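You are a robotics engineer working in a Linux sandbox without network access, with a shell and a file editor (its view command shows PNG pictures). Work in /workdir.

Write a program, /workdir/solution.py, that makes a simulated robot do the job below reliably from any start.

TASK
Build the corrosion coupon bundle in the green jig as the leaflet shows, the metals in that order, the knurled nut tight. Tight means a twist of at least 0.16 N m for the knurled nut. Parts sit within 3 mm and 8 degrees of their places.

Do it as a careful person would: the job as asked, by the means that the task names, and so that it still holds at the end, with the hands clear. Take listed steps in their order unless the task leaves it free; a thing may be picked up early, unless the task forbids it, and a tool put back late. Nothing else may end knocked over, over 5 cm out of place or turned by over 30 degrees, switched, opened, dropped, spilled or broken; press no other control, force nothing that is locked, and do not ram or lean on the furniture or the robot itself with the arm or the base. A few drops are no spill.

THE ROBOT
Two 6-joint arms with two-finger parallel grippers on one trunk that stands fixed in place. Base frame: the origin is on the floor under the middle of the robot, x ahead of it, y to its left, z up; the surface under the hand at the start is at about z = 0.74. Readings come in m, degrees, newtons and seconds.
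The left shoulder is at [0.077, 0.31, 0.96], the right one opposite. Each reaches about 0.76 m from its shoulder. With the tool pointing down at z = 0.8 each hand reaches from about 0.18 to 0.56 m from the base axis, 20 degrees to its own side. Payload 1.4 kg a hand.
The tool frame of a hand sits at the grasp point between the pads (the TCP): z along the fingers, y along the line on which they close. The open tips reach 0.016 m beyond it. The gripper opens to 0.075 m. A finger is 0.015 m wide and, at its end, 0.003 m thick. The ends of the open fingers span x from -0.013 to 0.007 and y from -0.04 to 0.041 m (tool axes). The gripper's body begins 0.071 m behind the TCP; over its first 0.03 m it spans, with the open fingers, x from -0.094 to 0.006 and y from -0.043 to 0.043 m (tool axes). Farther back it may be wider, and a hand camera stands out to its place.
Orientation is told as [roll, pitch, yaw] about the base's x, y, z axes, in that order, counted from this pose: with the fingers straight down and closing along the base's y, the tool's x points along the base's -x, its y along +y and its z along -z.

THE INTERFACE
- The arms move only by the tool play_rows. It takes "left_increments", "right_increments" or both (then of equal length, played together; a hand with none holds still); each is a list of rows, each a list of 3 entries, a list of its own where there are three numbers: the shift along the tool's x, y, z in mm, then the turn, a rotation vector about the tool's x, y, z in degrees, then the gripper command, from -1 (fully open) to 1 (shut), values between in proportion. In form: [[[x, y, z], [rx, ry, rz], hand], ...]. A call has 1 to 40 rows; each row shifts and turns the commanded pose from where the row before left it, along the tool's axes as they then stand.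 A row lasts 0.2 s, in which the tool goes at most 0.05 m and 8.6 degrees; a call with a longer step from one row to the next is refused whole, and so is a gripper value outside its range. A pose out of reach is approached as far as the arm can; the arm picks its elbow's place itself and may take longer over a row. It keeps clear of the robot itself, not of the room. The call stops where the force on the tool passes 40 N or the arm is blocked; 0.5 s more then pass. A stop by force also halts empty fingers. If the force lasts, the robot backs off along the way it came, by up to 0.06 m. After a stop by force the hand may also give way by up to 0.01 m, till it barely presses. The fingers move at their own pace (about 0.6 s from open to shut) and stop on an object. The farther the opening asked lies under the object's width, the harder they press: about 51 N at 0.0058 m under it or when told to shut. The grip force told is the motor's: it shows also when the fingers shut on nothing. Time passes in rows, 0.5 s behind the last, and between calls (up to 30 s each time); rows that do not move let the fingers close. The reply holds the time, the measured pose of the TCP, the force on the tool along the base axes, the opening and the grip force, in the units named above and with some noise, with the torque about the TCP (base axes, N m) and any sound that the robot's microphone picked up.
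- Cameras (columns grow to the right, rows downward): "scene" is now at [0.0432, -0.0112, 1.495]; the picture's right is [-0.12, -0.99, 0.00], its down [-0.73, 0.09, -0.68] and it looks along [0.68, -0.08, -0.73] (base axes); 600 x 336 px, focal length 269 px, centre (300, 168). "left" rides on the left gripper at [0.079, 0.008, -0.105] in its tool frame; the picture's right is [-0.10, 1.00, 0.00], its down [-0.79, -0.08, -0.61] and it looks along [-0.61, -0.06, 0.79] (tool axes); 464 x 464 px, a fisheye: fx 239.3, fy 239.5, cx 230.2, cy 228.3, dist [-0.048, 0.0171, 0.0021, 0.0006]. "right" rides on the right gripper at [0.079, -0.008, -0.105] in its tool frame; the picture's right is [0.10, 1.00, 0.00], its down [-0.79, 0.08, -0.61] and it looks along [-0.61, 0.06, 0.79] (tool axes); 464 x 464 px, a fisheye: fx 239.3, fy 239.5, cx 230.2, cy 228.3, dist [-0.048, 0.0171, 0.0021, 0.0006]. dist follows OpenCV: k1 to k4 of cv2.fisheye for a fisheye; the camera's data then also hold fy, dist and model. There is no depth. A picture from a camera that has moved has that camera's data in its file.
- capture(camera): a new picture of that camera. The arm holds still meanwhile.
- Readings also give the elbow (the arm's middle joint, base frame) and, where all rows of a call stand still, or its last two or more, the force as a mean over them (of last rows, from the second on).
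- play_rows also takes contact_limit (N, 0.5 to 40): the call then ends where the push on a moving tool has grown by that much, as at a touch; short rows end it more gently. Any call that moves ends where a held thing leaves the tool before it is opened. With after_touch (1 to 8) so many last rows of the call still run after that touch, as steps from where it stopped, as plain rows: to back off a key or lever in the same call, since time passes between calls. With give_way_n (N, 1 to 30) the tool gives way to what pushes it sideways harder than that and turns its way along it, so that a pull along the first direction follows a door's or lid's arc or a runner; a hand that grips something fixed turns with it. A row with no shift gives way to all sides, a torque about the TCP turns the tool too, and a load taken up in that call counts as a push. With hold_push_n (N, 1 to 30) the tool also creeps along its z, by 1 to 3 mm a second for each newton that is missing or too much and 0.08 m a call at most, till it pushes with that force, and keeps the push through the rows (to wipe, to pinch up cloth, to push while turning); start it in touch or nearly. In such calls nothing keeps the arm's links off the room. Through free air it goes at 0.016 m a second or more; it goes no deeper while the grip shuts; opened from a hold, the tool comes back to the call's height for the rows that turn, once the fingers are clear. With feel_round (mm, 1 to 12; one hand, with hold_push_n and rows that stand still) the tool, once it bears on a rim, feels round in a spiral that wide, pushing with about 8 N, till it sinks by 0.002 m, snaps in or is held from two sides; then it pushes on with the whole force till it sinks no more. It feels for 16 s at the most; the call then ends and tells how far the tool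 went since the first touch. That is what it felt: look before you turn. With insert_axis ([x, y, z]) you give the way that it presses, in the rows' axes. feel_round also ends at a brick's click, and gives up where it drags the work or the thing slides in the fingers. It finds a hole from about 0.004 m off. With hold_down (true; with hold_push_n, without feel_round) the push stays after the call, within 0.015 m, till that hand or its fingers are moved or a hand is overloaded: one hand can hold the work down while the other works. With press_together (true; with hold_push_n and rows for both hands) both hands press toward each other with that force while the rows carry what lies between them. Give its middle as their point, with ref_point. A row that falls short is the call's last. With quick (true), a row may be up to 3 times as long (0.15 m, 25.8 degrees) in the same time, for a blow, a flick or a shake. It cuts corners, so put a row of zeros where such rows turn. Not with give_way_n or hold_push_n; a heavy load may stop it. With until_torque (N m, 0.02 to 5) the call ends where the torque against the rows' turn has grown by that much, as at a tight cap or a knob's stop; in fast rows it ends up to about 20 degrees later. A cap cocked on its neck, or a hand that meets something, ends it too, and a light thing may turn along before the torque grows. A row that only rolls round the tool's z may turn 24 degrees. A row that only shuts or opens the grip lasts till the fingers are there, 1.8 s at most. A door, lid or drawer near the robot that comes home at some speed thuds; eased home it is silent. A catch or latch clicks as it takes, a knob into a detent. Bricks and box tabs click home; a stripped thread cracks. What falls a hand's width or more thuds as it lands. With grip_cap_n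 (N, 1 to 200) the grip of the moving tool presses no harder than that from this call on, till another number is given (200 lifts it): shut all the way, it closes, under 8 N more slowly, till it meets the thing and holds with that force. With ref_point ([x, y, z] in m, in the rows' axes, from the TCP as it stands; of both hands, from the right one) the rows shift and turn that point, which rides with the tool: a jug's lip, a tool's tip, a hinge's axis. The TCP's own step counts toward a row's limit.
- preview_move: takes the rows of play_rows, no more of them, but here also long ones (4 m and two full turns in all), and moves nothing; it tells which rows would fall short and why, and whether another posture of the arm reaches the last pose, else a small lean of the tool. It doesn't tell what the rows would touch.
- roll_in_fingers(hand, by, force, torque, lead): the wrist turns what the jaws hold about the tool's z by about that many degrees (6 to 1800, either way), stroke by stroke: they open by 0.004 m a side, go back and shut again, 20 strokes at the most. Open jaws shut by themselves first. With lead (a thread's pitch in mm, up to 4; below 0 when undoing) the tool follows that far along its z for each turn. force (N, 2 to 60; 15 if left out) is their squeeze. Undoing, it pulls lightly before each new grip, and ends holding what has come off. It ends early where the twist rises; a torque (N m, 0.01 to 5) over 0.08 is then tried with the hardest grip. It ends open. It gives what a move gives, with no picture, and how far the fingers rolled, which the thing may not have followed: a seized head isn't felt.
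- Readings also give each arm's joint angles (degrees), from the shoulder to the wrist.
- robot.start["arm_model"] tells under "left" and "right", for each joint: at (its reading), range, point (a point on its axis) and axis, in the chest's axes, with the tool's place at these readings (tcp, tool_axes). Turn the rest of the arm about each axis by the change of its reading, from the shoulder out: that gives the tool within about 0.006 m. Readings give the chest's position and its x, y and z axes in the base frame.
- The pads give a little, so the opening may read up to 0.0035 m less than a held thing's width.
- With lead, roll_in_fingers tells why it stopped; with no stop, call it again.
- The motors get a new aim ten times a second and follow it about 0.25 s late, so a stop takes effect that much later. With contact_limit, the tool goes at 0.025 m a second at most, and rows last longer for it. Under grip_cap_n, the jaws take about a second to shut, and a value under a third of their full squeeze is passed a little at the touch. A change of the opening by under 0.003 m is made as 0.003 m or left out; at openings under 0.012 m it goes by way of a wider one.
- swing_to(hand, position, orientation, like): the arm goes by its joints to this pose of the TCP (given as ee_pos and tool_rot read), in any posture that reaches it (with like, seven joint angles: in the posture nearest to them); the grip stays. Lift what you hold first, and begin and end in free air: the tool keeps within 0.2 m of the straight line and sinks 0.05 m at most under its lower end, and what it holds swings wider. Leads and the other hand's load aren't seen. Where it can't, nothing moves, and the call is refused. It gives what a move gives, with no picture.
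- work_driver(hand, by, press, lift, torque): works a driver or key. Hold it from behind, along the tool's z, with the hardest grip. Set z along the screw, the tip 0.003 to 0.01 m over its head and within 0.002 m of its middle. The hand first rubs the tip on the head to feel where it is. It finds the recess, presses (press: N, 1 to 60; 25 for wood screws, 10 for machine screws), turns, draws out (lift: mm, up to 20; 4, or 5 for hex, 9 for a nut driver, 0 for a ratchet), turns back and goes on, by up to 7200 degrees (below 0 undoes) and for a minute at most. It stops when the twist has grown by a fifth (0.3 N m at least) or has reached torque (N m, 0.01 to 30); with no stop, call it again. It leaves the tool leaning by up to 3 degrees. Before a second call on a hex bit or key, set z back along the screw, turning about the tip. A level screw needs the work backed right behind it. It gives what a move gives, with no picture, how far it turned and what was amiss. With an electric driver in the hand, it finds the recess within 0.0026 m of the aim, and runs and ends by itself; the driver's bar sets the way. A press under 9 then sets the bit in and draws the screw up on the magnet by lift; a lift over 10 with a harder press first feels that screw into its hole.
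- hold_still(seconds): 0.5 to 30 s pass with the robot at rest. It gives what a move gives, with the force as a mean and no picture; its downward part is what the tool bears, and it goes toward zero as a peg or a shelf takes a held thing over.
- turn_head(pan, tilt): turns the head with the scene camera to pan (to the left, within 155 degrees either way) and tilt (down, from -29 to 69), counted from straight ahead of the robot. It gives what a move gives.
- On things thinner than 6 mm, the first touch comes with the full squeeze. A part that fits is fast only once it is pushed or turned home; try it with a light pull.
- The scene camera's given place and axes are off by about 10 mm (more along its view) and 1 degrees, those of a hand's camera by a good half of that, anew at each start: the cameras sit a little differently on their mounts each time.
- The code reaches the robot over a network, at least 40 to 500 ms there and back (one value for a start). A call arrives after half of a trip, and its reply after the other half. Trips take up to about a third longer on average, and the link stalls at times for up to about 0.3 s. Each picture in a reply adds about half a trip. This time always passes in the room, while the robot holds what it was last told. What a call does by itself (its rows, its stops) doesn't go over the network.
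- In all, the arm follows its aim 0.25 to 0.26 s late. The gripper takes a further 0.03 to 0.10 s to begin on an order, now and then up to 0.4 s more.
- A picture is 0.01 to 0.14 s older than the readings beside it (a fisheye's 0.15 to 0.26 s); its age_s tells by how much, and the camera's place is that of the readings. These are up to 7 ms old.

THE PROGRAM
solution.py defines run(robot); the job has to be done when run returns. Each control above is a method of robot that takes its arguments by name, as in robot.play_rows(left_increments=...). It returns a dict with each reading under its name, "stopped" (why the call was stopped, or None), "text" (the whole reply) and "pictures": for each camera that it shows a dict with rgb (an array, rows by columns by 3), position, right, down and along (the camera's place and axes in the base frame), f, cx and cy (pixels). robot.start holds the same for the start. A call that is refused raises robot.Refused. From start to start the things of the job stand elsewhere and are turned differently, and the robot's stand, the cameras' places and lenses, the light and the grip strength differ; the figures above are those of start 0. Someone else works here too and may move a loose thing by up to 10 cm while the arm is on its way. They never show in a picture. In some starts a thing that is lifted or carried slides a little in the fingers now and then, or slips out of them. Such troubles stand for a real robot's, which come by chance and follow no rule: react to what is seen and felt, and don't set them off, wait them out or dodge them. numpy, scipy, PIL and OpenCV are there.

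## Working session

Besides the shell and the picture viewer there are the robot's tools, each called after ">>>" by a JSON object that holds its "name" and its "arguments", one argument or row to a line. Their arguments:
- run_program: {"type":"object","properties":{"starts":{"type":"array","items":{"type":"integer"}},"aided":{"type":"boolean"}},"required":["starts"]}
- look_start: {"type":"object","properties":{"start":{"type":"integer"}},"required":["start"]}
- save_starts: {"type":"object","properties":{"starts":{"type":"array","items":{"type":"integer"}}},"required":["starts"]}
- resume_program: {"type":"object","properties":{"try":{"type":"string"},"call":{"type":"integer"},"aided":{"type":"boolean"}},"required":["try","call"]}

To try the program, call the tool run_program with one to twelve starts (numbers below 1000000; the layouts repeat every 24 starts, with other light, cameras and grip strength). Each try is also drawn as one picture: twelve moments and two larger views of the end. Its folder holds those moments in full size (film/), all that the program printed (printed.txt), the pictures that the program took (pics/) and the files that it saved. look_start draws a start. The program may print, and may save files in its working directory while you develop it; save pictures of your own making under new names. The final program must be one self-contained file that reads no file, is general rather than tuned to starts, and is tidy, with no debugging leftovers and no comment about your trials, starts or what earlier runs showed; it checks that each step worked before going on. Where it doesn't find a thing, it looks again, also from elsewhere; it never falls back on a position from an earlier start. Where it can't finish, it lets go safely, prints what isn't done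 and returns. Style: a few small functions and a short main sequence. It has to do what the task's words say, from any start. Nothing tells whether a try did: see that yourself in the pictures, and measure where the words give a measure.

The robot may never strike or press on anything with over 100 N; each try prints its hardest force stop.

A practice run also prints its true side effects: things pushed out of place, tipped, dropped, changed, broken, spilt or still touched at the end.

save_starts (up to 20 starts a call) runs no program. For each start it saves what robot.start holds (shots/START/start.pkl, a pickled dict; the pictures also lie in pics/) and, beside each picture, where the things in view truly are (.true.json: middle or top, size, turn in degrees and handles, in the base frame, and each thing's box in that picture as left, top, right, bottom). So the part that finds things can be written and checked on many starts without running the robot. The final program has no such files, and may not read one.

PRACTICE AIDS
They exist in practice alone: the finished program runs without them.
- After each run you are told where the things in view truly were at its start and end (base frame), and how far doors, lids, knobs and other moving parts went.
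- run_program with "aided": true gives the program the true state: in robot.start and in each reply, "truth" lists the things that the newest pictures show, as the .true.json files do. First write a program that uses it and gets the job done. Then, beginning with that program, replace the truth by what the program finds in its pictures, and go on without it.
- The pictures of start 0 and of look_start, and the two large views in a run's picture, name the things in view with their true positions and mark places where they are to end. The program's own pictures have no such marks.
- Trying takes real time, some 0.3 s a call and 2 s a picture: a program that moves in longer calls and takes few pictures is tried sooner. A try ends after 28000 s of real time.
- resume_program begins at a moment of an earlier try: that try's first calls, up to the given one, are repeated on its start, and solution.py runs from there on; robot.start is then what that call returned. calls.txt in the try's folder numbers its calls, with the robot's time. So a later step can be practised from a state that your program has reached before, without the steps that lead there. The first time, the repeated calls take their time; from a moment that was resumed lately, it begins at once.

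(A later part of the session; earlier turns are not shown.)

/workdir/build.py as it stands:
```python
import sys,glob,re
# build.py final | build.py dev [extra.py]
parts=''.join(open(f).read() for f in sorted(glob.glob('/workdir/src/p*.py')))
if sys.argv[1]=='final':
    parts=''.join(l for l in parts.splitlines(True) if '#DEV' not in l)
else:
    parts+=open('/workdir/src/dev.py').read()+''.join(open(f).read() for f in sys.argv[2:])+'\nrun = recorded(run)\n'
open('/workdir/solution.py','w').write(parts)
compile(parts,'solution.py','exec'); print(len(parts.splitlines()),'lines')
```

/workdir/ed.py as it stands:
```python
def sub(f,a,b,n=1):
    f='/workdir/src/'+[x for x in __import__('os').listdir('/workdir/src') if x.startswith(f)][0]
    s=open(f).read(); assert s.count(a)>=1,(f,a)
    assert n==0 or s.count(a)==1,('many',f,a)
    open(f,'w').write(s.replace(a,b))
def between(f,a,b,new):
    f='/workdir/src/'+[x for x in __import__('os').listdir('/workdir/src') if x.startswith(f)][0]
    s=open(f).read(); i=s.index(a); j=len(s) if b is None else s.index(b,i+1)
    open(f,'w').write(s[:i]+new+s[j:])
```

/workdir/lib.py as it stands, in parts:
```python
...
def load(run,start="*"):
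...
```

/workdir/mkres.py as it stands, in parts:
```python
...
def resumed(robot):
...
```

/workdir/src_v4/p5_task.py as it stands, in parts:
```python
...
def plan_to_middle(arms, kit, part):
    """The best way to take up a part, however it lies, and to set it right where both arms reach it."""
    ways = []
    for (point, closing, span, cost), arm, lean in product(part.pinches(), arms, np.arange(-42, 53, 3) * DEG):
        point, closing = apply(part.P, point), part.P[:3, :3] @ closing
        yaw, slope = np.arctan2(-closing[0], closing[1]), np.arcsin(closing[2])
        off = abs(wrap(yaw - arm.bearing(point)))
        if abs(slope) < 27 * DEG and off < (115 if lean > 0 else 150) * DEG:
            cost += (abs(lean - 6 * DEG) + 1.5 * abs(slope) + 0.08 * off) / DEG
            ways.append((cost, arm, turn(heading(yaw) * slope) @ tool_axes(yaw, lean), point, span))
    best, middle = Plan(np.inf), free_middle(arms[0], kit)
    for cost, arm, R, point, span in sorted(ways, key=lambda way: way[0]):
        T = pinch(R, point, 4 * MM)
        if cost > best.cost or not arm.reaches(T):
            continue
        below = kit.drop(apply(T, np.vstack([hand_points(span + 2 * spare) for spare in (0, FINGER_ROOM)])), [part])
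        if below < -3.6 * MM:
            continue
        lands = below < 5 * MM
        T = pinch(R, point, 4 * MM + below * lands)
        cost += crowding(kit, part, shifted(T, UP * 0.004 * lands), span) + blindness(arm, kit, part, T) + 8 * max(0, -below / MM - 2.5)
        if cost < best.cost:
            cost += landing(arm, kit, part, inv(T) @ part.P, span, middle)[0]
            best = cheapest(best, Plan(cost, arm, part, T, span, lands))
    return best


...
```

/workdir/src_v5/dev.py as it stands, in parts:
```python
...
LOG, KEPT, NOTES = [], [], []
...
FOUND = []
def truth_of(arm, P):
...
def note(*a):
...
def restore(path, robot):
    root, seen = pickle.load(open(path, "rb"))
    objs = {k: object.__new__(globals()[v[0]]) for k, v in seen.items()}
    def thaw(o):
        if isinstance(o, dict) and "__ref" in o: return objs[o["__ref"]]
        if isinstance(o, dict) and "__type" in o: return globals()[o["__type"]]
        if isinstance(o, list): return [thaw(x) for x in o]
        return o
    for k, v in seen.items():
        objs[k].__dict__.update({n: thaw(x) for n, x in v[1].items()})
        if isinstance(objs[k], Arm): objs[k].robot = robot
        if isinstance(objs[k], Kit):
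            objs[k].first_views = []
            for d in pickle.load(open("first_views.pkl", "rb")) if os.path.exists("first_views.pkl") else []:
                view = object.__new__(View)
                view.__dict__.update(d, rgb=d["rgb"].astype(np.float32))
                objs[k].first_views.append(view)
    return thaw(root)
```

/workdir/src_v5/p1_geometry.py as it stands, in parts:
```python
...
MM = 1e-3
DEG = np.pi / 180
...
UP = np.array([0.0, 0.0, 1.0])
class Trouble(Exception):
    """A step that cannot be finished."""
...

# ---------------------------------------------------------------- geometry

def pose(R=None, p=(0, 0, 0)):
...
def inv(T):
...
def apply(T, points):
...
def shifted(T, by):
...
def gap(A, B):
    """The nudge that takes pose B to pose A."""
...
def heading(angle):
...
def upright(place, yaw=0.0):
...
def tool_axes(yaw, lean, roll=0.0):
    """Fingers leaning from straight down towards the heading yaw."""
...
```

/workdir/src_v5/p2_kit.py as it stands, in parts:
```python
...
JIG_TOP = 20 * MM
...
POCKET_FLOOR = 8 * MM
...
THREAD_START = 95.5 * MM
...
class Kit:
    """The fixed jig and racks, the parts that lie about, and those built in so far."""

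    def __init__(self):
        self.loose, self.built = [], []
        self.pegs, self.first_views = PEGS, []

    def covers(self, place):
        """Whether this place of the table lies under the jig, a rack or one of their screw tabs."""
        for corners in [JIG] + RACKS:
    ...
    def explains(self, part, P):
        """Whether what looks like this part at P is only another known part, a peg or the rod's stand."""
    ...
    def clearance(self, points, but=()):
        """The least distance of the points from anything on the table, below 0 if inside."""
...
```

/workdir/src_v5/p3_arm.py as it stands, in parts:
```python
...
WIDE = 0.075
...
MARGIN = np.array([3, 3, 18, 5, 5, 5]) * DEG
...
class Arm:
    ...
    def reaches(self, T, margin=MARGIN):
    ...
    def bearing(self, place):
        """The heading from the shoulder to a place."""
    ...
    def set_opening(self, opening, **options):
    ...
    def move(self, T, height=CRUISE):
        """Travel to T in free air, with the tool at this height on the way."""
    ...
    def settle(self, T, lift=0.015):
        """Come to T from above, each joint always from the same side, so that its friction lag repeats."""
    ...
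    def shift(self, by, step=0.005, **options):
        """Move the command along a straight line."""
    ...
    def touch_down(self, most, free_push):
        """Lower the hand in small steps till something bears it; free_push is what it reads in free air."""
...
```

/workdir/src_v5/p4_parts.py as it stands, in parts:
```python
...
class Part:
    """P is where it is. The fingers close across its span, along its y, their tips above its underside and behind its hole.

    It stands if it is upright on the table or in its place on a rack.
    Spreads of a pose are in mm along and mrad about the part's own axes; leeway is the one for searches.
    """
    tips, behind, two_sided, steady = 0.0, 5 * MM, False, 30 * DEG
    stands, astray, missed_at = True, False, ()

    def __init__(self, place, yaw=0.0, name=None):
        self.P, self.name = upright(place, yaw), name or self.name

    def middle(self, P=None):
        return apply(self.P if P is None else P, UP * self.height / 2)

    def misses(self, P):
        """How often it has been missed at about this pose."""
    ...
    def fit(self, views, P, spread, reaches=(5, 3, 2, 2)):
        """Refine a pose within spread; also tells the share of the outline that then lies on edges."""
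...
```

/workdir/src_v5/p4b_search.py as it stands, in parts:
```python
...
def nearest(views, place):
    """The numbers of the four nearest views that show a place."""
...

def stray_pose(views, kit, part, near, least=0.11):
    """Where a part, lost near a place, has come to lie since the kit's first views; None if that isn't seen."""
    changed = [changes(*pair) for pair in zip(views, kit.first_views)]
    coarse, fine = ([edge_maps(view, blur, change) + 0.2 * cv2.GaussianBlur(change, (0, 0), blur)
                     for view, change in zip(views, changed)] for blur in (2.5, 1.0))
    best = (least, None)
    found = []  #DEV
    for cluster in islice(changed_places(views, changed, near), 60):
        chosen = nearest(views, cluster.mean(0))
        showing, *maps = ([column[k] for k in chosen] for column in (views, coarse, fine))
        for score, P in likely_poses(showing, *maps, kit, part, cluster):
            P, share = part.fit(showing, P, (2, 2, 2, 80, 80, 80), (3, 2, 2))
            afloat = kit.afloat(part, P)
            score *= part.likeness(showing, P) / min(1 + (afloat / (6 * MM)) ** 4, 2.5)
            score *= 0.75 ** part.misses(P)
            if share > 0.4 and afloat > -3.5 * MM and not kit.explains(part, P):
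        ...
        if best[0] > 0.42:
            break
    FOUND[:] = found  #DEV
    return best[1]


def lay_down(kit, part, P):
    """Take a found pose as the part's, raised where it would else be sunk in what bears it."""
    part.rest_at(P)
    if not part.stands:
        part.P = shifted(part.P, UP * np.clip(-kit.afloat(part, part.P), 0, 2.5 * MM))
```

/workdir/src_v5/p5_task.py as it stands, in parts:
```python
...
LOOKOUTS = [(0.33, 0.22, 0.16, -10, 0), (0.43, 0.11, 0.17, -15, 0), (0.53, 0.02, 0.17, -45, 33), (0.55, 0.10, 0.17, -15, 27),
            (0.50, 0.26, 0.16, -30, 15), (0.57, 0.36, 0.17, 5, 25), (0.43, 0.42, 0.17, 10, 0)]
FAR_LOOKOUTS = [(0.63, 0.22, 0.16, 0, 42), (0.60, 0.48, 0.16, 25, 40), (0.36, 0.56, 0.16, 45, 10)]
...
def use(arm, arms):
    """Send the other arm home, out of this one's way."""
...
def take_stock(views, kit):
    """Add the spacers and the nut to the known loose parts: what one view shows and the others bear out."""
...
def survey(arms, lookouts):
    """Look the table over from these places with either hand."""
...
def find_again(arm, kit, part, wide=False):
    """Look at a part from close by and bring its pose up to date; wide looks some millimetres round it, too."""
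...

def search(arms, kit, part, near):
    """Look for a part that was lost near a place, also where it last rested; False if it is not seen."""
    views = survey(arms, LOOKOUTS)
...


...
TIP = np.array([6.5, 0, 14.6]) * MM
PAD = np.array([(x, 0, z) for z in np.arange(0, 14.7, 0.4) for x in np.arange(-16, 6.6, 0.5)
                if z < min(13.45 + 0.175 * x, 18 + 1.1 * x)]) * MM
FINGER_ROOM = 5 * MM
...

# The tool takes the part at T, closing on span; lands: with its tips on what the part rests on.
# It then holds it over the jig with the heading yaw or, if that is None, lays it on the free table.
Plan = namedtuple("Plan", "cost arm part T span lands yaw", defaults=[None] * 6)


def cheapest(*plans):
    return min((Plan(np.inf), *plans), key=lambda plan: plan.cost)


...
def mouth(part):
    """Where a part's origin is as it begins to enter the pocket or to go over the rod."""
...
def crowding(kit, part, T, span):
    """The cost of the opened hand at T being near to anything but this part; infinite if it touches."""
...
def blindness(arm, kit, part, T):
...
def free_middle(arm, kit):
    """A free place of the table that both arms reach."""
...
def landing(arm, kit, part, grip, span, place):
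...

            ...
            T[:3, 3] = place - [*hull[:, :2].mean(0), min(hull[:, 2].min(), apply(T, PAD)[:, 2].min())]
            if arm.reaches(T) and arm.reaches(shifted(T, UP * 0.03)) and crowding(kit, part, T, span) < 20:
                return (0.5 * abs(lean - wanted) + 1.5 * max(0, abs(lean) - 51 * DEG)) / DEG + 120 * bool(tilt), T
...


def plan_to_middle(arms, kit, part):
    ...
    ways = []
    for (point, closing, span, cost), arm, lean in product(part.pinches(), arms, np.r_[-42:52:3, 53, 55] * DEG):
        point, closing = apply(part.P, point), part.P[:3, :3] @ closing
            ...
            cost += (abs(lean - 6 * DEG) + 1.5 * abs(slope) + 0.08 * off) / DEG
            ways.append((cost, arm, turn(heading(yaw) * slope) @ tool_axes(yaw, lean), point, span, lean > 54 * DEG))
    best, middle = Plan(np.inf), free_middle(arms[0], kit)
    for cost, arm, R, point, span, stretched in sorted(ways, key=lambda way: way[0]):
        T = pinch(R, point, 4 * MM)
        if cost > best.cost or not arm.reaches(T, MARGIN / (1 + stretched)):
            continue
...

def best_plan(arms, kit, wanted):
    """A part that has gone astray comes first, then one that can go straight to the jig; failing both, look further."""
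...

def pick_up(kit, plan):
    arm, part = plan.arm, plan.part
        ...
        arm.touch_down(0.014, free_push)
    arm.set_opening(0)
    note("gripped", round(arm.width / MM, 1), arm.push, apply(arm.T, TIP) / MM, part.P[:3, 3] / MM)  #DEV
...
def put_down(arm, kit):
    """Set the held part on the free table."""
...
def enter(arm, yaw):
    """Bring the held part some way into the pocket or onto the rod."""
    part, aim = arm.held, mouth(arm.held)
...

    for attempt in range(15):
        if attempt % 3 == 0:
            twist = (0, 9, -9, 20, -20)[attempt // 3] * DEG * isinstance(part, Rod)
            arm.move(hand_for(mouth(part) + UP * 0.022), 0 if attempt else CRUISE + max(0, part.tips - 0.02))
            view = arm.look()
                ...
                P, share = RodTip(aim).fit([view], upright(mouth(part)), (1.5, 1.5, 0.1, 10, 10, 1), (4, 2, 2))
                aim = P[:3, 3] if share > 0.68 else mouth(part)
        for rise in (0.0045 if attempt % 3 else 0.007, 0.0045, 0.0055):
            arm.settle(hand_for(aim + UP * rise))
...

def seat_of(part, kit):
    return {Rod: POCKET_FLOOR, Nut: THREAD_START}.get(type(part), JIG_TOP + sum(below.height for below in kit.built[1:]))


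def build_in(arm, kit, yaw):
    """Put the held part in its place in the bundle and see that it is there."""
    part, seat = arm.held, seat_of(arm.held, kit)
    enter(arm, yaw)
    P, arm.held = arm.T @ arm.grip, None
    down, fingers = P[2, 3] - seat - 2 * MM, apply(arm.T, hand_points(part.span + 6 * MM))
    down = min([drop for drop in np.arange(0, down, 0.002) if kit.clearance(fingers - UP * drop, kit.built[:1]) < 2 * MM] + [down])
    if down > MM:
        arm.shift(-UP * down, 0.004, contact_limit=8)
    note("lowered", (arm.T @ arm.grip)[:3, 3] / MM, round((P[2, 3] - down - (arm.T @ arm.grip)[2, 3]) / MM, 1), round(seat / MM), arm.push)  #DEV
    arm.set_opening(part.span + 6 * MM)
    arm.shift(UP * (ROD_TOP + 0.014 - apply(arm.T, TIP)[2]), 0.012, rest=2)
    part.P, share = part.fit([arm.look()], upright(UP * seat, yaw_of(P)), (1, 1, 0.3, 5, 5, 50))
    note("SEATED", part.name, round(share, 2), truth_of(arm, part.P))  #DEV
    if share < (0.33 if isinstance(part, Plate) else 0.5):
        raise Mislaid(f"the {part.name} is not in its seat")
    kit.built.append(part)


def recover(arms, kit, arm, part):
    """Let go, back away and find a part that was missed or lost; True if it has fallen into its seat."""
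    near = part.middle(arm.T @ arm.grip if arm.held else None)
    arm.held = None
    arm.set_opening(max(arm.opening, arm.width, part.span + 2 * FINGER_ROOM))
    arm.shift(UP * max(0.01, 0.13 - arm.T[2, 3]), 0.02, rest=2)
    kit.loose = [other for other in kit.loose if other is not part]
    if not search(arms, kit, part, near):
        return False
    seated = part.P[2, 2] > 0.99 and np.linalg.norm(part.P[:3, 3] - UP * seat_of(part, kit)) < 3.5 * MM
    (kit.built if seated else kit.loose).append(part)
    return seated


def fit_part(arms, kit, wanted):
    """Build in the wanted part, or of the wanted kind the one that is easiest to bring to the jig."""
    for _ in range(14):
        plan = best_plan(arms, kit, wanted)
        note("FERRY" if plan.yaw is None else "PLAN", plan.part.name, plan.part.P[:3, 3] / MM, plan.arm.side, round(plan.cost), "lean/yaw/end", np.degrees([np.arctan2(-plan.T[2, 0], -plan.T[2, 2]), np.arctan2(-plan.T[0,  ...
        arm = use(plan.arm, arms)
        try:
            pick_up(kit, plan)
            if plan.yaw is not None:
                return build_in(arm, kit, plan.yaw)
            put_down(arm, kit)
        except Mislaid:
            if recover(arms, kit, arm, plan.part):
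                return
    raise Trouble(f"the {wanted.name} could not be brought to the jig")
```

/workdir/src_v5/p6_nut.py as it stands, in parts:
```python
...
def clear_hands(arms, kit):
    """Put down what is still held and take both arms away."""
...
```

```bash
cd /workdir && export OMP_NUM_THREADS=1 && cat > p1.py <<'E'
from ed import *
# retries
sub('p5','''    for attempt in range(15):
        if attempt % 3 == 0:
            twist = (0, 9, -9, 20, -20)[attempt // 3] * DEG * isinstance(part, Rod)
''','''    for attempt in range(18):
        if attempt % 3 == 0:
            vary = (0, 1, -1, 0.5, 2, -2)[attempt // 3]
            twist = vary * 10 * DEG * isinstance(part, Rod)
''')
sub('p5','''                aim = P[:3, 3] if share > 0.68 else mouth(part)
''','''                aim = (P[:3, 3] if share > 0.68 else mouth(part)) + heading(yaw) * vary * 1.4 * MM
''')
sub('p5','''    """Bring the held part some way into the pocket or onto the rod."""''','''    """Bring the held part some way into the pocket or onto the rod; where it is blocked again and again, vary the aim."""''')
# search
sub('p2','self.loose, self.built = [], []','self.loose, self.built, self.lost = [], [], []')
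sub('p2','the parts that lie about, and those built in so far.','the parts that lie about, those built in so far and those not found again.')
sub('p4_','stands, astray, missed_at = True, False, ()','stands, astray, missed_at, lost_at = True, False, (), None')
sub('p4b','''def stray_pose(views, kit, part, near, least=0.11):
    """Where a part, lost near a place, has come to lie since the kit's first views; None if that isn't seen."""''','''def stray_pose(views, kit, part, near, least):
    """A score and the pose in which a part, lost near a place, has come to lie; the pose is None if none scores least."""''')
sub('p4b','''    FOUND[:] = found  #DEV
    return best[1]
''','''    FOUND[:] = found  #DEV
    return best


def fit_in_place(views, part):
    return part.fit([views[k] for k in nearest(views, part.middle())], part.P, (1.5, 1.5, 1, 10, 10, 20), (3, 2, 2))


def whereabouts(views, kit, part, near):
    """Like stray_pose, but the part may also still be where it last rested."""
    old, share = fit_in_place(views, part)
    still = share > 0.62 and not kit.explains(part, old)
    score, P = stray_pose(views, kit, part, near, 0.11 + 0.25 * still / max(1, part.misses(part.P)))
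    note("STILL", part.name, round(share, 2))  #DEV
    note("SEARCH", *["%.2f %s" % (f[0] * f[1], np.round(part.middle(f[3]) / MM)) for f in sorted(FOUND, key=lambda f: -f[0] * f[1])[:7:2]])  #DEV
    return score, old if P is None and still else P
''')
between('p5','def search(arms','# -------','''def seat_of(part, kit):
    return {Rod: POCKET_FLOOR, Nut: THREAD_START}.get(type(part), JIG_TOP + sum(below.height for below in kit.built[1:]))


def search(arms, kit, lost):
    """Look for a lost part, which may have fallen into its seat, and for neighbours that it has knocked away."""
    views, near = survey(arms, LOOKOUTS), lost.lost_at
    close = [part for part in kit.loose if np.linalg.norm((part.middle() - near)[:2]) < 0.1]
    note("NEIGHBOURS", [(part.name, round(fit_in_place(views, part)[1], 2)) for part in close])  #DEV
    missing = [lost] + [part for part in close if fit_in_place(views, part)[1] < 0.35]
    while missing:
        _, P, part = max(((*whereabouts(views, kit, part, near), part) for part in missing), key=lambda found: found[0])
        missing.remove(part)
        if P is not None:
            lay_down(kit, part, P)
            part.astray = True
            note("FOUND", part.name, part.middle() / MM, "axis", np.round(part.P[:3, 2] * 100), truth_of(None, part.P))  #DEV
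            if part is lost:
                seated = part.P[2, 2] > 0.99 and np.linalg.norm(part.P[:3, 3] - UP * seat_of(part, kit)) < 3.5 * MM
                kit.lost.remove(part)
                (kit.built if seated else kit.loose).append(part)


def look_further(arms, kit, wanted):
    """Look the whole table over; if that shows nothing new, search once more for what is lost."""
    known = len(kit.loose)
    take_stock(survey(arms, LOOKOUTS + FAR_LOOKOUTS), kit)
    lost = [part for part in kit.lost if wanted in (part, type(part))]
    if lost and len(kit.loose) == known:
        search(arms, kit, lost[-1])


''')
between('p5','def seat_of(part, kit):\n    return {Rod: POCKET_FLOOR, Nut: THREAD_START}.get(type(part), JIG_TOP + sum(below.height for below in kit.built[1:]))\n\n\ndef build_in','def build_in','')
between('p5','def recover(',None,'''def recover(arms, kit, arm, part):
    """Let go, back away and look for a part that was missed or lost."""
    part.lost_at, arm.held = part.middle(arm.T @ arm.grip if arm.held else None), None
    part.missed_at += (part.middle(),)
    arm.set_opening(max(arm.opening, arm.width, part.span + 2 * FINGER_ROOM))
    arm.shift(UP * max(0.01, 0.13 - arm.T[2, 3]), 0.02, rest=2)
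    kit.loose = [other for other in kit.loose if other is not part]
    kit.lost.append(part)
    search(arms, kit, part)


def carry_out(arms, kit, plan):
    note("DRAW" if plan.pull is not None else "FERRY" if plan.yaw is None else "PLAN", plan.part.name, plan.part.P[:3, 3] / MM, plan.arm.side, round(plan.cost), "lean/yaw/end", np.degrees([np.arccos(-plan.T[2, 2]), np.arctan2(plan.T[1, 2], plan.T[0, 2]), plan.yaw or 0]), round((plan.span or 0) / MM), plan.lands)  #DEV
    arm = use(plan.arm, arms)
    try:
        if plan.pull is not None:
            draw_nearer(kit, plan)
        elif plan.yaw is None:
            pick_up(kit, plan)
            put_down(arm, kit)
        else:
            pick_up(kit, plan)
            build_in(arm, kit, plan.yaw)
    except Mislaid:
        recover(arms, kit, arm, plan.part)


def fit_part(arms, kit, wanted):
    """Build in the wanted part, or of the wanted kind the one that is easiest to bring to the jig."""
    built, looks = len(kit.built), 0
    for _ in range(18):
        plan = best_plan(arms, kit, wanted)
        if plan is not None:
            carry_out(arms, kit, plan)
        elif looks < 2:
            look_further(arms, kit, wanted)
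            looks += 1
        else:
            raise Trouble(f"no {wanted.name} was found where the fingers can take it")
        if len(kit.built) > built:
            return
    raise Trouble(f"the {wanted.name} could not be brought to the jig")
''')
# plans
between('p5','# The tool takes the part at T','def cheapest','''# The tool takes the part at T, closing on span; lands: with its tips on what the part rests on.
# It then holds it over the jig with the heading yaw or, if that is None, lays it on the free table.
# With a pull it only bears on the part at T and draws it that far.
Plan = namedtuple("Plan", "cost arm part T span lands yaw pull", defaults=[None] * 7)


''')
sub('p5','np.r_[-42:52:3, 53, 55] * DEG','np.arange(-42, 52, 3) * DEG')
sub('p5','point, span, lean > 54 * DEG))','point, span))')
sub('p5','for cost, arm, R, point, span, stretched in','for cost, arm, R, point, span in')
sub('p5','arm.reaches(T, MARGIN / (1 + stretched))','arm.reaches(T)')
between('p5','def best_plan(','# -------','''def plan_to_draw(arms, kit, part):
    """The best way to draw a part nearer, under the lower finger of the open hand rolled on its side."""
    best, middle, hull = Plan(np.inf), part.middle(), apply(part.P, part.hull())
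    for way, lean, off, side, arm in product((50, 30), range(54, 71, 4), range(-30, 31, 10), (-1, 1), arms):
        yaw, cost = arm.bearing(middle) + off * DEG, lean + 0.3 * abs(off) - way
        R, pull = tool_axes(yaw, lean * DEG, side * np.pi / 2), -heading(yaw) * way * MM
        rim = [*middle[:2], hull[:, 2].max()] + heading(yaw) * (((hull - middle) @ heading(yaw)).max() + 3 * MM)
        T = pose(R, rim - R @ [MM, side * (WIDE / 2 + 2.7 * MM), TIP[2]])
        if cost < best.cost and kit.clearance(np.vstack(np.linspace(hull, hull + pull, 6)[2:]), [part]) > 0.01 and arm.reaches(T, 0.7 * MARGIN):
            cost += max(crowding(kit, part, shifted(T, s * pull), WIDE - 2 * FINGER_ROOM) for s in (0, 0.5, 1))
            best = cheapest(best, Plan(cost + blindness(arm, kit, part, T), arm, part, T, pull=pull))
    return best


def best_plan(arms, kit, wanted):
    """A wanted part that has gone astray comes first; last, other strays that may cover it are cleared away."""
    parts = [part for part in kit.loose if wanted in (part, type(part))]
    strays = [part for part in kit.loose if part.astray]
    choices = [*product(([part for part in strays if part in parts], parts), (plan_to_jig, plan_to_middle, plan_to_draw)),
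               ([part for part in strays if part not in parts], plan_to_middle)]
    plans = (cheapest(*(planner(arms, kit, part) for part in group)) for group, planner in choices)
    return next((plan for plan in plans if plan.cost < np.inf), None)


''')
between('p5','def pick_up(','    arm.set_opening(0)','''def come_over(kit, plan, height):
    """Bring the hand to rest that high over its planned place on the part; returns that place in the part's frame."""
    arm, part = plan.arm, plan.part
    hold = inv(part.P) @ plan.T
    arm.move(shifted(plan.T, UP * 0.05))
    find_again(arm, kit, part, wide=True)
    for _ in range(4):
        arm.settle(shifted(part.P @ hold, UP * height))
        find_again(arm, kit, part)
        note("hover", gap(arm.T, shifted(part.P @ hold, UP * height)) / MM)  #DEV
        if np.linalg.norm((arm.T - part.P @ hold)[:2, 3]) < 2 * MM:
            break
    return hold


def draw_nearer(kit, plan):
    arm, part = plan.arm, plan.part
    arm.opening = WIDE
    come_over(kit, plan, 0.01)
    arm.touch_down(0.02, arm.push)
    note("bears", gap(arm.T, plan.T) / MM, arm.push)  #DEV
    arm.shift(plan.pull)
    note("drawn", gap(arm.T, plan.T) / MM, arm.push)  #DEV
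    arm.shift(UP * 0.03, rest=2)
    part.P = shifted(part.P, plan.pull)
    find_again(arm, kit, part, wide=True)
    note("now", part.P[:3, 3] / MM, truth_of(arm, part.P))  #DEV


def pick_up(kit, plan):
    arm, part = plan.arm, plan.part
    rises = apply(part.P, part.hull())[:, 2].max() - apply(plan.T, PAD)[:, 2].min()
    wide = arm.opening = plan.span + 2 * FINGER_ROOM + 0.014 * (isinstance(part, Rod) and part.stands)
    hold = come_over(kit, plan, min(rises, 0.013) + 0.003)
    free_push = arm.push
    arm.shift((part.P @ hold - arm.T)[:3, 3] + UP * 0.002 * plan.lands, 0.003)
    if plan.lands:
        arm.touch_down(0.014, free_push)
''')
sub('dev','''            objs[k].first_views = []
''','''            objs[k].first_views = []
            objs[k].__dict__.setdefault("lost", [])
''')
E
python p1.py && python build.py dev && cat > d4.py <<'E'
# plans for all rings of all layouts, in the order in which the job would take them
from lib import *
import sys,time,copy
best=pickle.load(open('firstcp.pkl','rb'))
def one(k):
    arms,kit,steps,w=restore(best[k][0],None); out=[]; t=time.time()
    for wanted in steps:
        for n in range(5):
            plan=best_plan(arms,kit,wanted)
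            if plan is None: out.append('NONE %s %s'%(wanted.name,[np.round(p.P[:2,3]/MM) for p in kit.loose if wanted in (p,type(p))])); break
            part=plan.part; lean=np.degrees(np.arccos(-plan.T[2,2]))
            if plan.pull is not None:
                out.append('DRAW %s %s %s l%.0f c%.0f %.0f'%(part.name[:3],np.round(part.P[:2,3]/MM),plan.arm.side[0],lean,plan.cost,np.linalg.norm(plan.pull)/MM)); part.P=shifted(part.P,plan.pull)
            elif plan.yaw is None:
                if isinstance(part,Ring): out.append('ferry %s %s %s l%.0f c%.0f'%(part.name[:3],np.round(part.P[:2,3]/MM),plan.arm.side[0],lean,plan.cost))
                part.P=upright(free_middle(arms[0],kit),np.pi if isinstance(part,Plate) else 0)
            else:
                kit.loose.remove(part); part.P=upright(UP*seat_of(part,kit),0); kit.built.append(part); break
    return '%d %.0fs '%(k,time.time()-t)+' | '.join(out)
if __name__=='__main__':
    from multiprocessing import Pool
    with Pool(2) as p:
        for r in p.imap(one,[int(a) for a in sys.argv[1:]] or sorted(best)): print(r,flush=True)
E
timeout 570 python d4.py 5 13 6 11 18 16
```

```text
1825 lines
5 160s DRAW spa [ 275. -226.] r l62 c15 50 | ferry spa [ 226. -215.] r l48 c42
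13 129s DRAW knu [ 273. -233.] r l58 c8 50 | ferry knu [ 223. -230.] r l42 c36
6 140s DRAW spa [184.  83.] l l54 c4 50 | ferry spa [140. 105.] l l39 c33
11 106s ferry spa [189. 138.] l l48 c47
18 215s ferry spa [123.  99.] r l42 c37 | DRAW spa [201.  60.] r l54 c7 50 | DRAW spa [152.  52.] l l54 c4 50 | ferry spa [109.  78.] r l39 c35
16 81s ferry knu [ 216. -225.] r l48 c42
```

```bash
cd /workdir && export OMP_NUM_THREADS=1 && cat > cont.py <<'E'

def run(robot):
    arms, kit, steps, wanted = resumed(robot)
    fit_part(arms, kit, wanted)
    clear_hands(arms, kit)
    print("\n".join(n[:150] for n in NOTES if n.split()[1] in ("DRAW", "FERRY", "PLAN", "hover", "bears", "drawn", "now", "gripped", "SEATED", "GONE", "BROKEN")))
E
python mkres.py cont.py 25_85:501 25_78:490
```

```text
1842 lines
```

>>> {"name": "resume_program", "arguments": {
  "try": "025_start85",
  "call": 501,
  "aided": true
}}

```text
start 85: the program ran to its end; ended at 1159 s after 106 calls; force stops 0; side effects: none; picture: runs/028_start85/film.png
truly, at the start (base frame, m): tie rod middle [0.511, -0.225, 0.79], turned -90.0 degrees; end plate middle [0.511, -0.285, 0.766], turned 0.0 degrees; copper coupon middle [0.511, 0.135, 0.766], turned 0.0 degrees; lead coupon middle [0.511, 0.019, 0.766], turned 0.0 degrees; spacer middle [0.444, -0.156, 0.744], turned 104.0 degrees; brass coupon middle [0.511, 0.251, 0.766], turned 0.0 degrees; spacer middle [0.316, 0.19, 0.744], turned -173.0 degrees; iron coupon middle [0.511, 0.077, 0.766], turned 0.0 degrees; spacer middle [0.421, 0.267, 0.744], turned 157.0 degrees; aluminium coupon middle [0.511, 0.193, 0.766], turned 0.0 degrees; end plate middle [0.511, -0.343, 0.766], turned 0.0 degrees; knurled nut middle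 [0.779, -0.332, 0.746], turned -2.0 degrees
truly, at the end (base frame, m): end plate middle [0.505, -0.1, 0.762], turned -90.0 degrees; copper coupon middle [0.505, -0.099, 0.773], turned 90.0 degrees; lead coupon middle [0.505, -0.099, 0.784], turned 90.0 degrees; brass coupon middle [0.505, -0.1, 0.795], turned 90.0 degrees; iron coupon middle [0.505, -0.099, 0.806], turned -89.0 degrees; aluminium coupon middle [0.505, -0.1, 0.817], turned 90.0 degrees; end plate middle [0.505, -0.1, 0.828], turned 90.0 degrees; knurled nut middle [0.505, -0.1, 0.843], turned -14.0 degrees
[1] DRAW knurled nut [ 273.1 -232.6   -0.5] right 11 lean/yaw/end [ 58.  -12.9   0. ] 0 None
[5] hover [  1.7  -2.4   4.7  -2.6 -16.9   0.9]
[7] hover [-1.4 -0.1 -1.   0.3  7.4  1.2]
[17] bears [  8.1  -3.8  -6.6   7.5 -15.7  -6.6] 3.4
[18] drawn [-38.8   7.6  -4.4   7.2 -36.8 -11.7] -1.4
[20] now [ 225.  -223.7    0.8] 
[20] FERRY knurled nut [ 225.  -223.7    0.8] right 39 lean/yaw/end [45.  0.  0.] 26 True
[24] GONE knurled nut [ 223.5 -221.5   -0.9] 0.22727272727272727
[56] FERRY knurled nut [ 222.9 -218.2    0. ] right 36 lean/yaw/end [42.  0.  0.] 26 True
[60] hover [ 0.9  0.1  2.8  0.6 -5.6 -1.9]
[64] gripped 24.7 3.3 [ 227.4 -218.1   -3.6] [ 222.8 -218.2   -4.3]
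[76] PLAN knurled nut [-135.   103.9    0. ] right 6 lean/yaw/end [ 6. 45. 30.] 26 True
[80] hover [  3.6  -0.3  -2.4  -2.  -10.2  -1.6]
[82] hover [ 0.2  0.7  0.4 -3.5  2.2 -2. ]
[85] gripped 24.7 8.3 [-134.    96.2    3.1] [-128.1  100.9    2. ]
[103] SEATED knurled nut 0.94 
calls 107 real s 198 cpu 51
```

>>> {"name": "resume_program", "arguments": {
  "try": "025_start78",
  "call": 490,
  "aided": true
}}

```text
start 78: the program ran to its end; ended at 1078 s after 68 calls; force stops 0; side effects: none; picture: runs/029_start78/film.png
truly, at the start (base frame, m): tie rod middle [0.511, -0.225, 0.79], turned -90.0 degrees; end plate middle [0.511, -0.285, 0.766], turned 0.0 degrees; copper coupon middle [0.511, 0.135, 0.766], turned 0.0 degrees; lead coupon middle [0.511, 0.019, 0.766], turned 0.0 degrees; brass coupon middle [0.511, 0.251, 0.766], turned 0.0 degrees; spacer middle [0.35, 0.166, 0.744], turned -149.0 degrees; iron coupon middle [0.511, 0.077, 0.766], turned 0.0 degrees; aluminium coupon middle [0.511, 0.193, 0.766], turned 0.0 degrees; spacer middle [0.403, -0.082, 0.744], turned 175.0 degrees; end plate middle [0.511, -0.343, 0.766], turned 0.0 degrees; knurled nut middle [0.447, -0.494, 0.746], turned -168.0 degrees
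truly, at the end (base frame, m): end plate middle [0.505, -0.1, 0.762], turned -90.0 degrees; spacer middle [0.505, -0.1, 0.8], turned 152.0 degrees; copper coupon middle [0.505, -0.1, 0.773], turned 90.0 degrees; spacer middle [0.505, -0.1, 0.778], turned -71.0 degrees; lead coupon middle [0.505, -0.1, 0.784], turned 90.0 degrees; spacer middle [0.505, -0.1, 0.823], turned -171.0 degrees; brass coupon middle [0.505, -0.1, 0.795], turned 91.0 degrees; spacer middle [0.505, -0.1, 0.789], turned 156.0 degrees; iron coupon middle [0.505, -0.1, 0.806], turned 90.0 degrees; spacer middle [0.505, -0.1, 0.811], turned -154.0 degrees; aluminium coupon middle [0.505, -0.1, 0.817], turned 90.0 degrees; spacer middle [0.505, -0.1, 0.767], turned 133.0 degrees; end plate middle [0.511, -0.343, 0.766], turned 0.0 degrees; knurled nut middle [0.447, -0.494, 0.746], turned -168.0 degrees
[1] DRAW spacer [184.3  82.5  -0.3] left 4 lean/yaw/end [ 54.  -26.6   0. ] 0 None
[6] hover [-0.9  4.3 -8.2  9.2  4.2  6.7]
[8] hover [ 2.  -0.8  2.7 -4.6 -6.  -1.1]
[10] hover [-1.1  1.1 -1.1  7.5  5.3 -1.8]
[20] bears [ 10.6  -0.1  -0.3 -13.2 -29.4   3.7] 3.2
[21] drawn [-27.5  18.8   1.4 -23.9 -53.2   1.7] 0.7
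[23] now [151.5  99.4   2.3] 
[23] FERRY spacer [151.5  99.4   2.3] left 36 lean/yaw/end [ 42. -30.   0.] 14 True
[27] hover [  1.3  -0.4  -0.9 -14.9 -10.3   6.8]
[29] gripped 12.5 4.7 [147.1 101.    3.9] [145.9 103.6  -0.4]
[39] PLAN spacer [-127.2   87.     0. ] right 11 lean/yaw/end [ 6. 45. 90.] 14 True
[44] hover [-0.9  0.7 -3.   4.7  7.1 -1.3]
[48] gripped 12.5 8.2 [-120.1   81.7    0.3] [-117.6   87.5    0.7]
[65] SEATED spacer 0.68 
calls 69 real s 146 cpu 36
```

```bash
cd /workdir && export OMP_NUM_THREADS=1 && awk -F'[][]' '$2<=26 || ($2>=56 && $2<=82)' runs/028_start85/notes.txt | cut -c1-170; echo; awk -F'[][]' '$2>=23 && $2<=46' runs/029_start78/notes.txt | cut -c1-170; python show.py 28_85 3,7,20,22,24,58,60,65 4 0.8 0,0,464,464
```

```text
[1] DRAW knurled nut [ 273.1 -232.6   -0.5] right 11 lean/yaw/end [ 58.  -12.9   0. ] 0 None
[3] fit knurled nut 0.38 [ 2.2 -1.3 -0.1 -0.   0.  -0. ]
[3] fit knurled nut 0.92 [ 0.2 -0.1  0.4  0.   0.   0. ]
[3] fit knurled nut 0.92 [-0.1  0.3  0.3  0.   0.   0. ]
[3] fit knurled nut 0.94 [ 0.6 -0.8  0.5  0.   0.   0. ]
[5] fit knurled nut 0.98 [ 1.9  2.2 -0.6  0.  -0.   0. ]
[5] hover [  1.7  -2.4   4.7  -2.6 -16.9   0.9]
[7] fit knurled nut 0.97 [ 0.8 -0.  -0.1 -0.  -0.   0. ]
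[7] hover [-1.4 -0.1 -1.   0.3  7.4  1.2]
[17] bears [  8.1  -3.8  -6.6   7.5 -15.7  -6.6] 3.4
[18] drawn [-38.8   7.6  -4.4   7.2 -36.8 -11.7] -1.4
[20] fit knurled nut 0.3 [ 0.   0.9  0.  -0.   0.  -0. ]
[20] fit knurled nut 0.91 [-0.9  1.4  1.5 -0.  -0.   0. ]
[20] fit knurled nut 0.92 [-0.9  1.   1.5 -0.  -0.   0. ]
[20] fit knurled nut 0.91 [-0.6  1.4  1.5 -0.  -0.   0. ]
[20] now [ 225.  -223.7    0.8] 
[20] FERRY knurled nut [ 225.  -223.7    0.8] right 39 lean/yaw/end [45.  0.  0.] 26 True
[22] fit knurled nut 0.97 [-0.6  2.3 -2.2 -0.   0.1  0. ]
[22] fit knurled nut 0.98 [ 3.8  0.3 -1.7 -0.   0.2 -0. ]
[22] fit knurled nut 0.98 [ 3.8  0.4 -1.7 -0.   0.2 -0. ]
[22] fit knurled nut 0.98 [ 4.2  0.6 -1.6 -0.   0.2 -0. ]
[24] fit knurled nut 0.23 [-1.6 -1.3 -0.   0.  -0.   0. ]
[24] GONE knurled nut [ 223.5 -221.5   -0.9] 0.22727272727272727
[56] locate 0 0.8 [ 0.6 -0.1 -1.3  5.7 -0.5  2. ] [2.1 2.2 2.4] [0.5 0.3 0.8]
[56] NEIGHBOURS []
[56] STILL knurled nut 0.88
[56] SEARCH
[56] FOUND knurled nut [ 222.9 -218.2    6.5] axis [  0.   0. 100.] 
[56] FERRY knurled nut [ 222.9 -218.2    0. ] right 36 lean/yaw/end [42.  0.  0.] 26 True
[58] fit knurled nut 0.97 [ 0.8 -0.1 -3.5 -0.   0.2  0. ]
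[58] fit knurled nut 0.98 [ 4.7  0.8 -2.8 -0.   0.2  0. ]
[58] fit knurled nut 0.98 [ 4.8  0.4 -2.8 -0.   0.2 -0. ]
[58] fit knurled nut 0.98 [ 5.1  0.3 -2.7 -0.   0.2 -0. ]
[60] fit knurled nut 0.91 [ 0.3  0.2 -1.5 -0.   0.  -0. ]
[60] hover [ 0.9  0.1  2.8  0.6 -5.6 -1.9]
[64] gripped 24.7 3.3 [ 227.4 -218.1   -3.6] [ 222.8 -218.2   -4.3]
[68] locate 0 0.85 [-1.8  0.9  0.5 -4.6  2.7  1.9] [4.8 5.4 5.3] [1.2 0.7 0.7]
[74] put down [  2.3  -0.2   0.5  -5.7 -10.1  -5.5] 4.9 [ -1.   0. 100.]
[76] PLAN knurled nut [-135.   103.9    0. ] right 6 lean/yaw/end [ 6. 45. 30.] 26 True
[78] locate 0 0.71 [ 0.4  0.2  2.7 -5.9 11.6  8.5] [3.3 3.3 3.4] [0.3 0.4 0.5]
[78] fit knurled nut 0.32 [ 1.3 -1.4  0.1  0.   0.   0. ]
[78] fit knurled nut 0.95 [-0.5 -0.7  0.8  0.   0.  -0. ]
[78] fit knurled nut 0.95 [-0.3  0.   0.9  0.   0.  -0. ]
[78] fit knurled nut 0.95 [-0.1  0.3  0.9 -0.   0.  -0. ]
[80] locate 0 0.73 [ 1.2 -1.   1.4  0.3  8.2  1.6] [1.9 1.9 2. ] [0.4 0.4 0.4]
[80] fit knurled nut 0.86 [-0.4  0.1  0.8 -0.   0.  -0. ]
[80] hover [  3.6  -0.3  -2.4  -2.  -10.2  -1.6]
[82] locate 0 0.71 [ 0.1 -0.5  0.5  1.5  6.2  2.9] [1.5 1.4 1.6] [0.3 0.4 0.4]
[82] fit knurled nut 0.83 [ 0.1 -0.3  0.2  0.   0.  -0. ]
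[82] hover [ 0.2  0.7  0.4 -3.5  2.2 -2. ]

[23] fit spacer 0.32 [-0.2 -0.2 -0.3  0.   0.  -0. ]
[23] fit spacer 0.93 [-0.2  0.5  1.3 -0.  -0.  -0. ]
[23] fit spacer 0.93 [-0.3  1.1  1.1 -0.  -0.  -0. ]
[23] fit spacer 0.93 [-0.6  1.2  1.1 -0.  -0.  -0. ]
[23] now [151.5  99.4   2.3] 
[23] FERRY spacer [151.5  99.4   2.3] left 36 lean/yaw/end [ 42. -30.   0.] 14 True
[25] locate 0 0.74 [-2.  -2.8 -1.8 -7.  12.9 -8.1] [3.6 4.7 5.4] [0.5 0.8 1.6]
[25] fit spacer 0.44 [ 0.1  0.5  0.8 -0.   0.  -0. ]
[25] fit spacer 0.89 [ 3.3 -2.7 -2.6  0.   0.   0. ]
[25] fit spacer 0.89 [ 3.3 -2.5 -2.7  0.   0.   0. ]
[25] fit spacer 0.89 [ 3.4 -2.4 -2.7  0.   0.   0. ]
[27] locate 0 0.43 [-0.4  2.1  0.3 -2.2  0.5  0.5] [1.9 2.5 2.7] [0.4 1.6 1.1]
[27] locate 1 0.64 [  0.3   0.5   3.  -43.7  10.2  -6.5] [1.9 2.5 2.7] [0.3 2.4 1.1]
[27] fit spacer 0.36 [-0.7 -1.6  1.9 -0.  -0.  -0. ]
[27] hover [  1.3  -0.4  -0.9 -14.9 -10.3   6.8]
[29] gripped 12.5 4.7 [147.1 101.    3.9] [145.9 103.6  -0.4]
[30] locate 0 0.64 [ 0.3  0.1 -1.5  6.4 -1.8 -3.7] [1.4 2.4 2. ] [0.5 2.3 1.1]
[33] locate 0 0.87 [  2.6   7.6  -1.7  11.2   2.3 -13.3] [5.  5.8 5.7] [0.8 0.5 0.4]
[37] put down [-0.   3.4  2.5  1.5 -6.5  8.8] 5.2 [ -1.  -1. 100.]
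[39] PLAN spacer [-127.2   87.     0. ] right 11 lean/yaw/end [ 6. 45. 90.] 14 True
[42] locate 0 0.9 [-0.2  2.6  0.7 -4.7 -6.4 -1.1] [3.4 3.4 3.4] [0.2 0.2 0.4]
[42] fit spacer 0.41 [ 0.  -0.1 -0.4  0.   0.  -0. ]
[42] fit spacer 0.92 [-0.3  0.4  0.1  0.  -0.   0. ]
[42] fit spacer 0.92 [-0.3 -0.4 -0.1  0.  -0.   0. ]
[42] fit spacer 0.92 [-0.7 -0.3 -0.1  0.  -0.   0. ]
[44] locate 0 0.84 [ 1.5 -0.7  0.2  5.1  9.3  0.4] [1.8 1.8 1.9] [0.3 0.3 0.4]
[44] fit spacer 0.74 [-0.2 -0.   0.6  0.  -0.  -0. ]
[44] hover [-0.9  0.7 -3.   4.7  7.1 -1.3]
```

View /workdir/v/a.png

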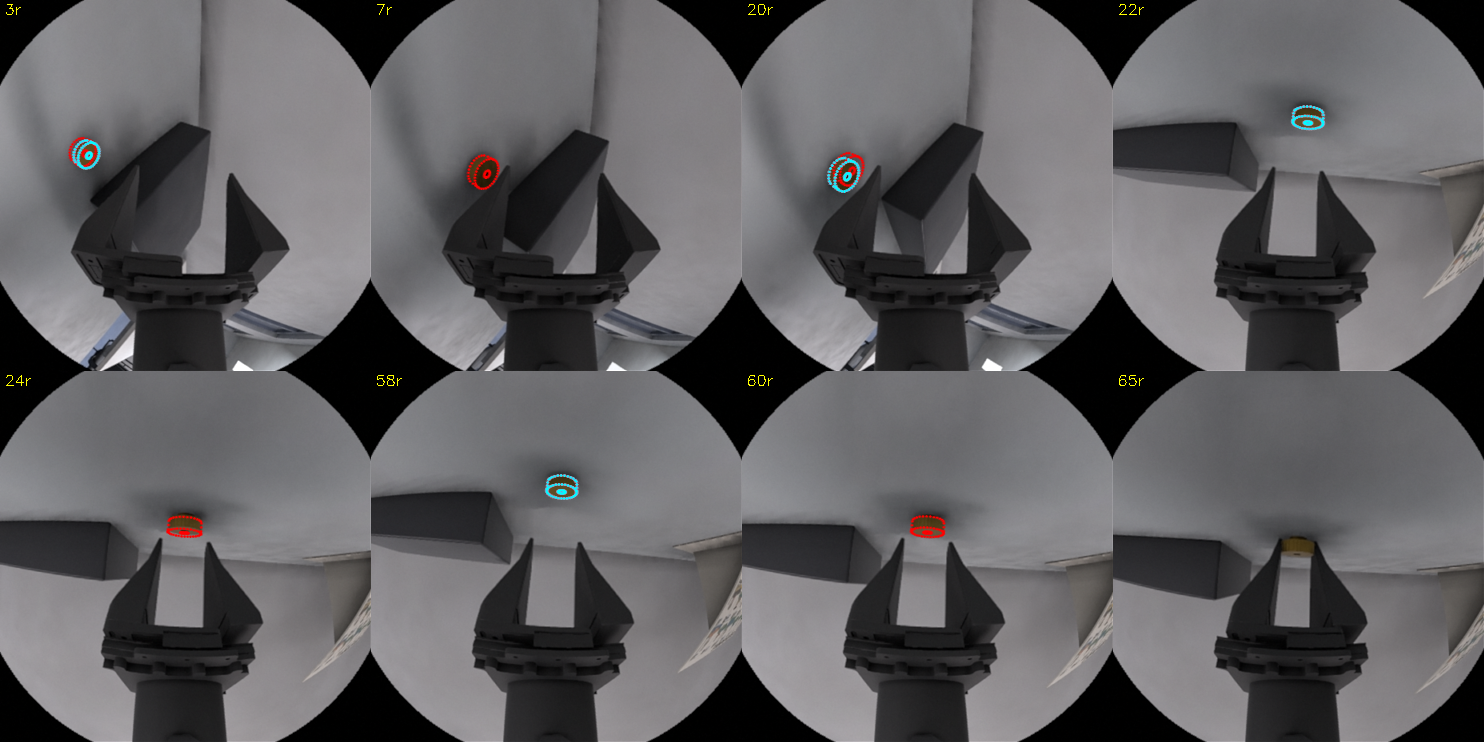

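```bash
cd /workdir && export OMP_NUM_THREADS=1 && cat runs/02[2-9]_*/notes.txt | grep -E "\] locate [12] " | awk '$4>0.55' | cut -c1-130; cat runs/025_*/notes.txt | grep -E "\] locate 0 " | awk '{n[int($4*20)]++} END{for(k=0;k<21;k++) printf "%.2f:%d ",k/20,n[k]; print ""}'; cat runs/025_*/notes.txt | grep -cE "\] locate 2 "; python - <<'E'
import glob,re,numpy as np
np.set_printoptions(precision=1,suppress=True,linewidth=150)
for f in sorted(glob.glob('runs/025_*/notes.txt')):
    for l in open(f):
        m=re.match(r'\[(\d+)\] locate 0 ([\d.]+)',l)
        if m and int(m[1])>45 and float(m[2])>0.55:
            v=[np.array([float(x) for x in s.split()]) for s in re.findall(r'\[([-\d. e]+)\]',l)[1:]]
            if np.abs(v[0][3:]).max()>22: print(f[9:17],l.strip())
E
```

```text
[452] locate 1 0.62 [-0.9 -1.4  0.4  4.6 -3.   0.8] [1.4 1.5 1.6] [0.1 0.4 0.3]
[488] locate 1 0.86 [  2.    1.3   5.7   6.  -10.6   0.6] [1.2 1.3 1.3] [0.1 0.1 0.1]
[1020] locate 2 0.61 [ -0.3   2.6   3.   19.4 -15.7   4.5] [1.5 1.4 1.5] [0.1 0.1 0.2]
[266] locate 1 0.72 [-0.1  2.4 -0.   2.1 -4.6  4.5] [1.3 1.4 1.4] [0.1 0.1 0.1]
[519] locate 1 0.81 [-0.8  1.5 -0.3  2.  -6.7 40.2] [2.4 2.7 2.8] [0.4 0.1 0.2]
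[35] locate 2 0.57 [ -5.9 -13.1   3.1 -39.7   4.3  -0.7] [3.4 2.7 1.9] [2.3 1.4 0.6]
[49] locate 2 0.78 [ -5.2  -7.4   7.6 -70.3   3.   -0.7] [3.4 2.9 2.4] [2.4 1.2 0.4]
[27] locate 1 0.64 [  0.3   0.5   3.  -43.7  10.2  -6.5] [1.9 2.5 2.7] [0.3 2.4 1.1]
0.00:0 0.05:0 0.10:0 0.15:0 0.20:0 0.25:0 0.30:0 0.35:0 0.40:0 0.45:1 0.50:0 0.55:5 0.60:13 0.65:31 0.70:92 0.75:299 0.80:627 0.85:432 0.90:237 0.95:90 1.00:14 
1
start73/ [341] locate 0 0.94 [  1.7   3.1  -3.2 -38.7   7.  -10.2] [4.1 5.2 6. ] [0.2 0.9 0.4]
start84/ [516] locate 0 0.84 [-1.3  0.7 -0.5  1.5 -5.9 44.2] [1.6 1.7 1.8] [0.2 0.2 0.2]
start84/ [530] locate 0 0.78 [ 0.5  0.5  0.1  4.5  1.2 29.3] [2.5 2.8 3. ] [0.3 0.1 0.2]
start85/ [552] locate 0 0.85 [-1.5  1.2 -0.5  2.4 -1.9 31.2] [1.6 1.7 1.8] [0.2 0.2 0.2]
start85/ [555] locate 0 0.8 [-0.8  1.5 -0.6  1.6 -2.7 32.4] [2.4 2.7 2.9] [0.4 0.1 0.2]
start86/ [618] locate 0 0.79 [-0.7  0.6  0.   5.4 -6.4 38.2] [1.6 1.8 1.8] [0.2 0.3 0.2]
start86/ [621] locate 0 0.77 [-0.8  1.7  0.2  4.2 -8.  37. ] [2.4 2.8 2.9] [0.4 0.1 0.2]
start86/ [624] locate 0 0.73 [-1.9 -0.9 -0.7  4.   1.7 31.2] [3.5 4.1 4.3] [0.4 0.1 0.2]
start86/ [629] locate 0 0.79 [ 0.1  1.8  1.2  5.7 -7.1 25.8] [2.3 2.6 2.7] [0.4 0.1 0.2]
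start87/ [692] locate 0 0.69 [ 2.1  1.2 -0.8  8.7 22.1 10.2] [2.7 3.1 3.3] [0.4 0.3 0.3]
```

```bash
cd /workdir && export OMP_NUM_THREADS=1 && grep -E "locate" runs/028_start85/notes.txt | awk -F'[][]' '$2>=28 && $2<=56' | cut -c1-130; python show.py 28_85 35,49 2 1 0,0,464,464; cp v/a.png v/b1.png; python show.py 29_78 25,27 2 1 0,0,464,464; python -c "
import cv2,numpy as np
cv2.imwrite('v/a.png',np.hstack([cv2.imread('v/b1.png'),cv2.imread('v/a.png')]))"
```

```text
[29] locate 0 0.78 [ 1.1 -3.  -0.6  6.9  3.2  4.3] [2.9 2.6 2.8] [1.  1.5 2.1]
[31] locate 0 0.81 [-1.   1.6 -0.5  0.2 -6.4  2.2] [2.4 2.7 2.8] [0.4 0.4 0.3]
[33] locate 0 0.66 [-2.  -1.  -0.2  1.  -3.3  0.4] [2.3 2.6 2.9] [0.4 0.3 0.3]
[35] locate 0 0.71 [-0.7 -0.7  0.2 -1.1 -1.2 -1.2] [2.  2.3 2.5] [0.4 0.3 0.4]
[37] locate 0 0.95 [ 0.2  0.7  0.1 -0.5 -1.2 -0.4] [2.2 2.4 2.6] [0.5 0.2 0.6]
[39] locate 0 1.0 [-0.  -0.  -0.  -0.1 -0.3 -1. ] [2.1 2.5 2.8] [1.4 1.3 2.4]
[41] locate 0 1.0 [ 1.2 -0.2 -0.9 -3.3  1.4 -3.4] [2.3 2.2 2.7] [1.  0.7 1.7]
[44] locate 0 0.87 [ 0.4  0.3 -0.3 -3.4 -0.9 -4.9] [2.9 2.6 2.7] [0.5 0.9 0.7]
[46] locate 0 0.88 [ 1.2 -0.5  0.3  0.7  5.8 -0.5] [2.4 2.6 2.7] [0.5 0.2 0.3]
[48] locate 0 0.74 [-1.1  1.9 -0.5 -0.3  0.6  2.1] [2.4 2.7 3.1] [0.8 0.3 0.3]
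[50] locate 0 0.78 [-0.7 -0.4  1.1 -2.2 -6.6 -3.2] [1.9 2.3 2.5] [0.6 0.2 0.2]
[52] locate 0 0.8 [ 0.2  0.1  0.5 -1.2  2.8 -0.9] [2.2 2.5 2.6] [0.3 0.3 0.2]
[54] locate 0 0.91 [-0.8  1.1  1.1 -2.3 -1.8  0.4] [2.  2.5 2.6] [0.7 0.5 0.7]
[56] locate 0 0.8 [ 0.6 -0.1 -1.3  5.7 -0.5  2. ] [2.1 2.2 2.4] [0.5 0.3 0.8]
```

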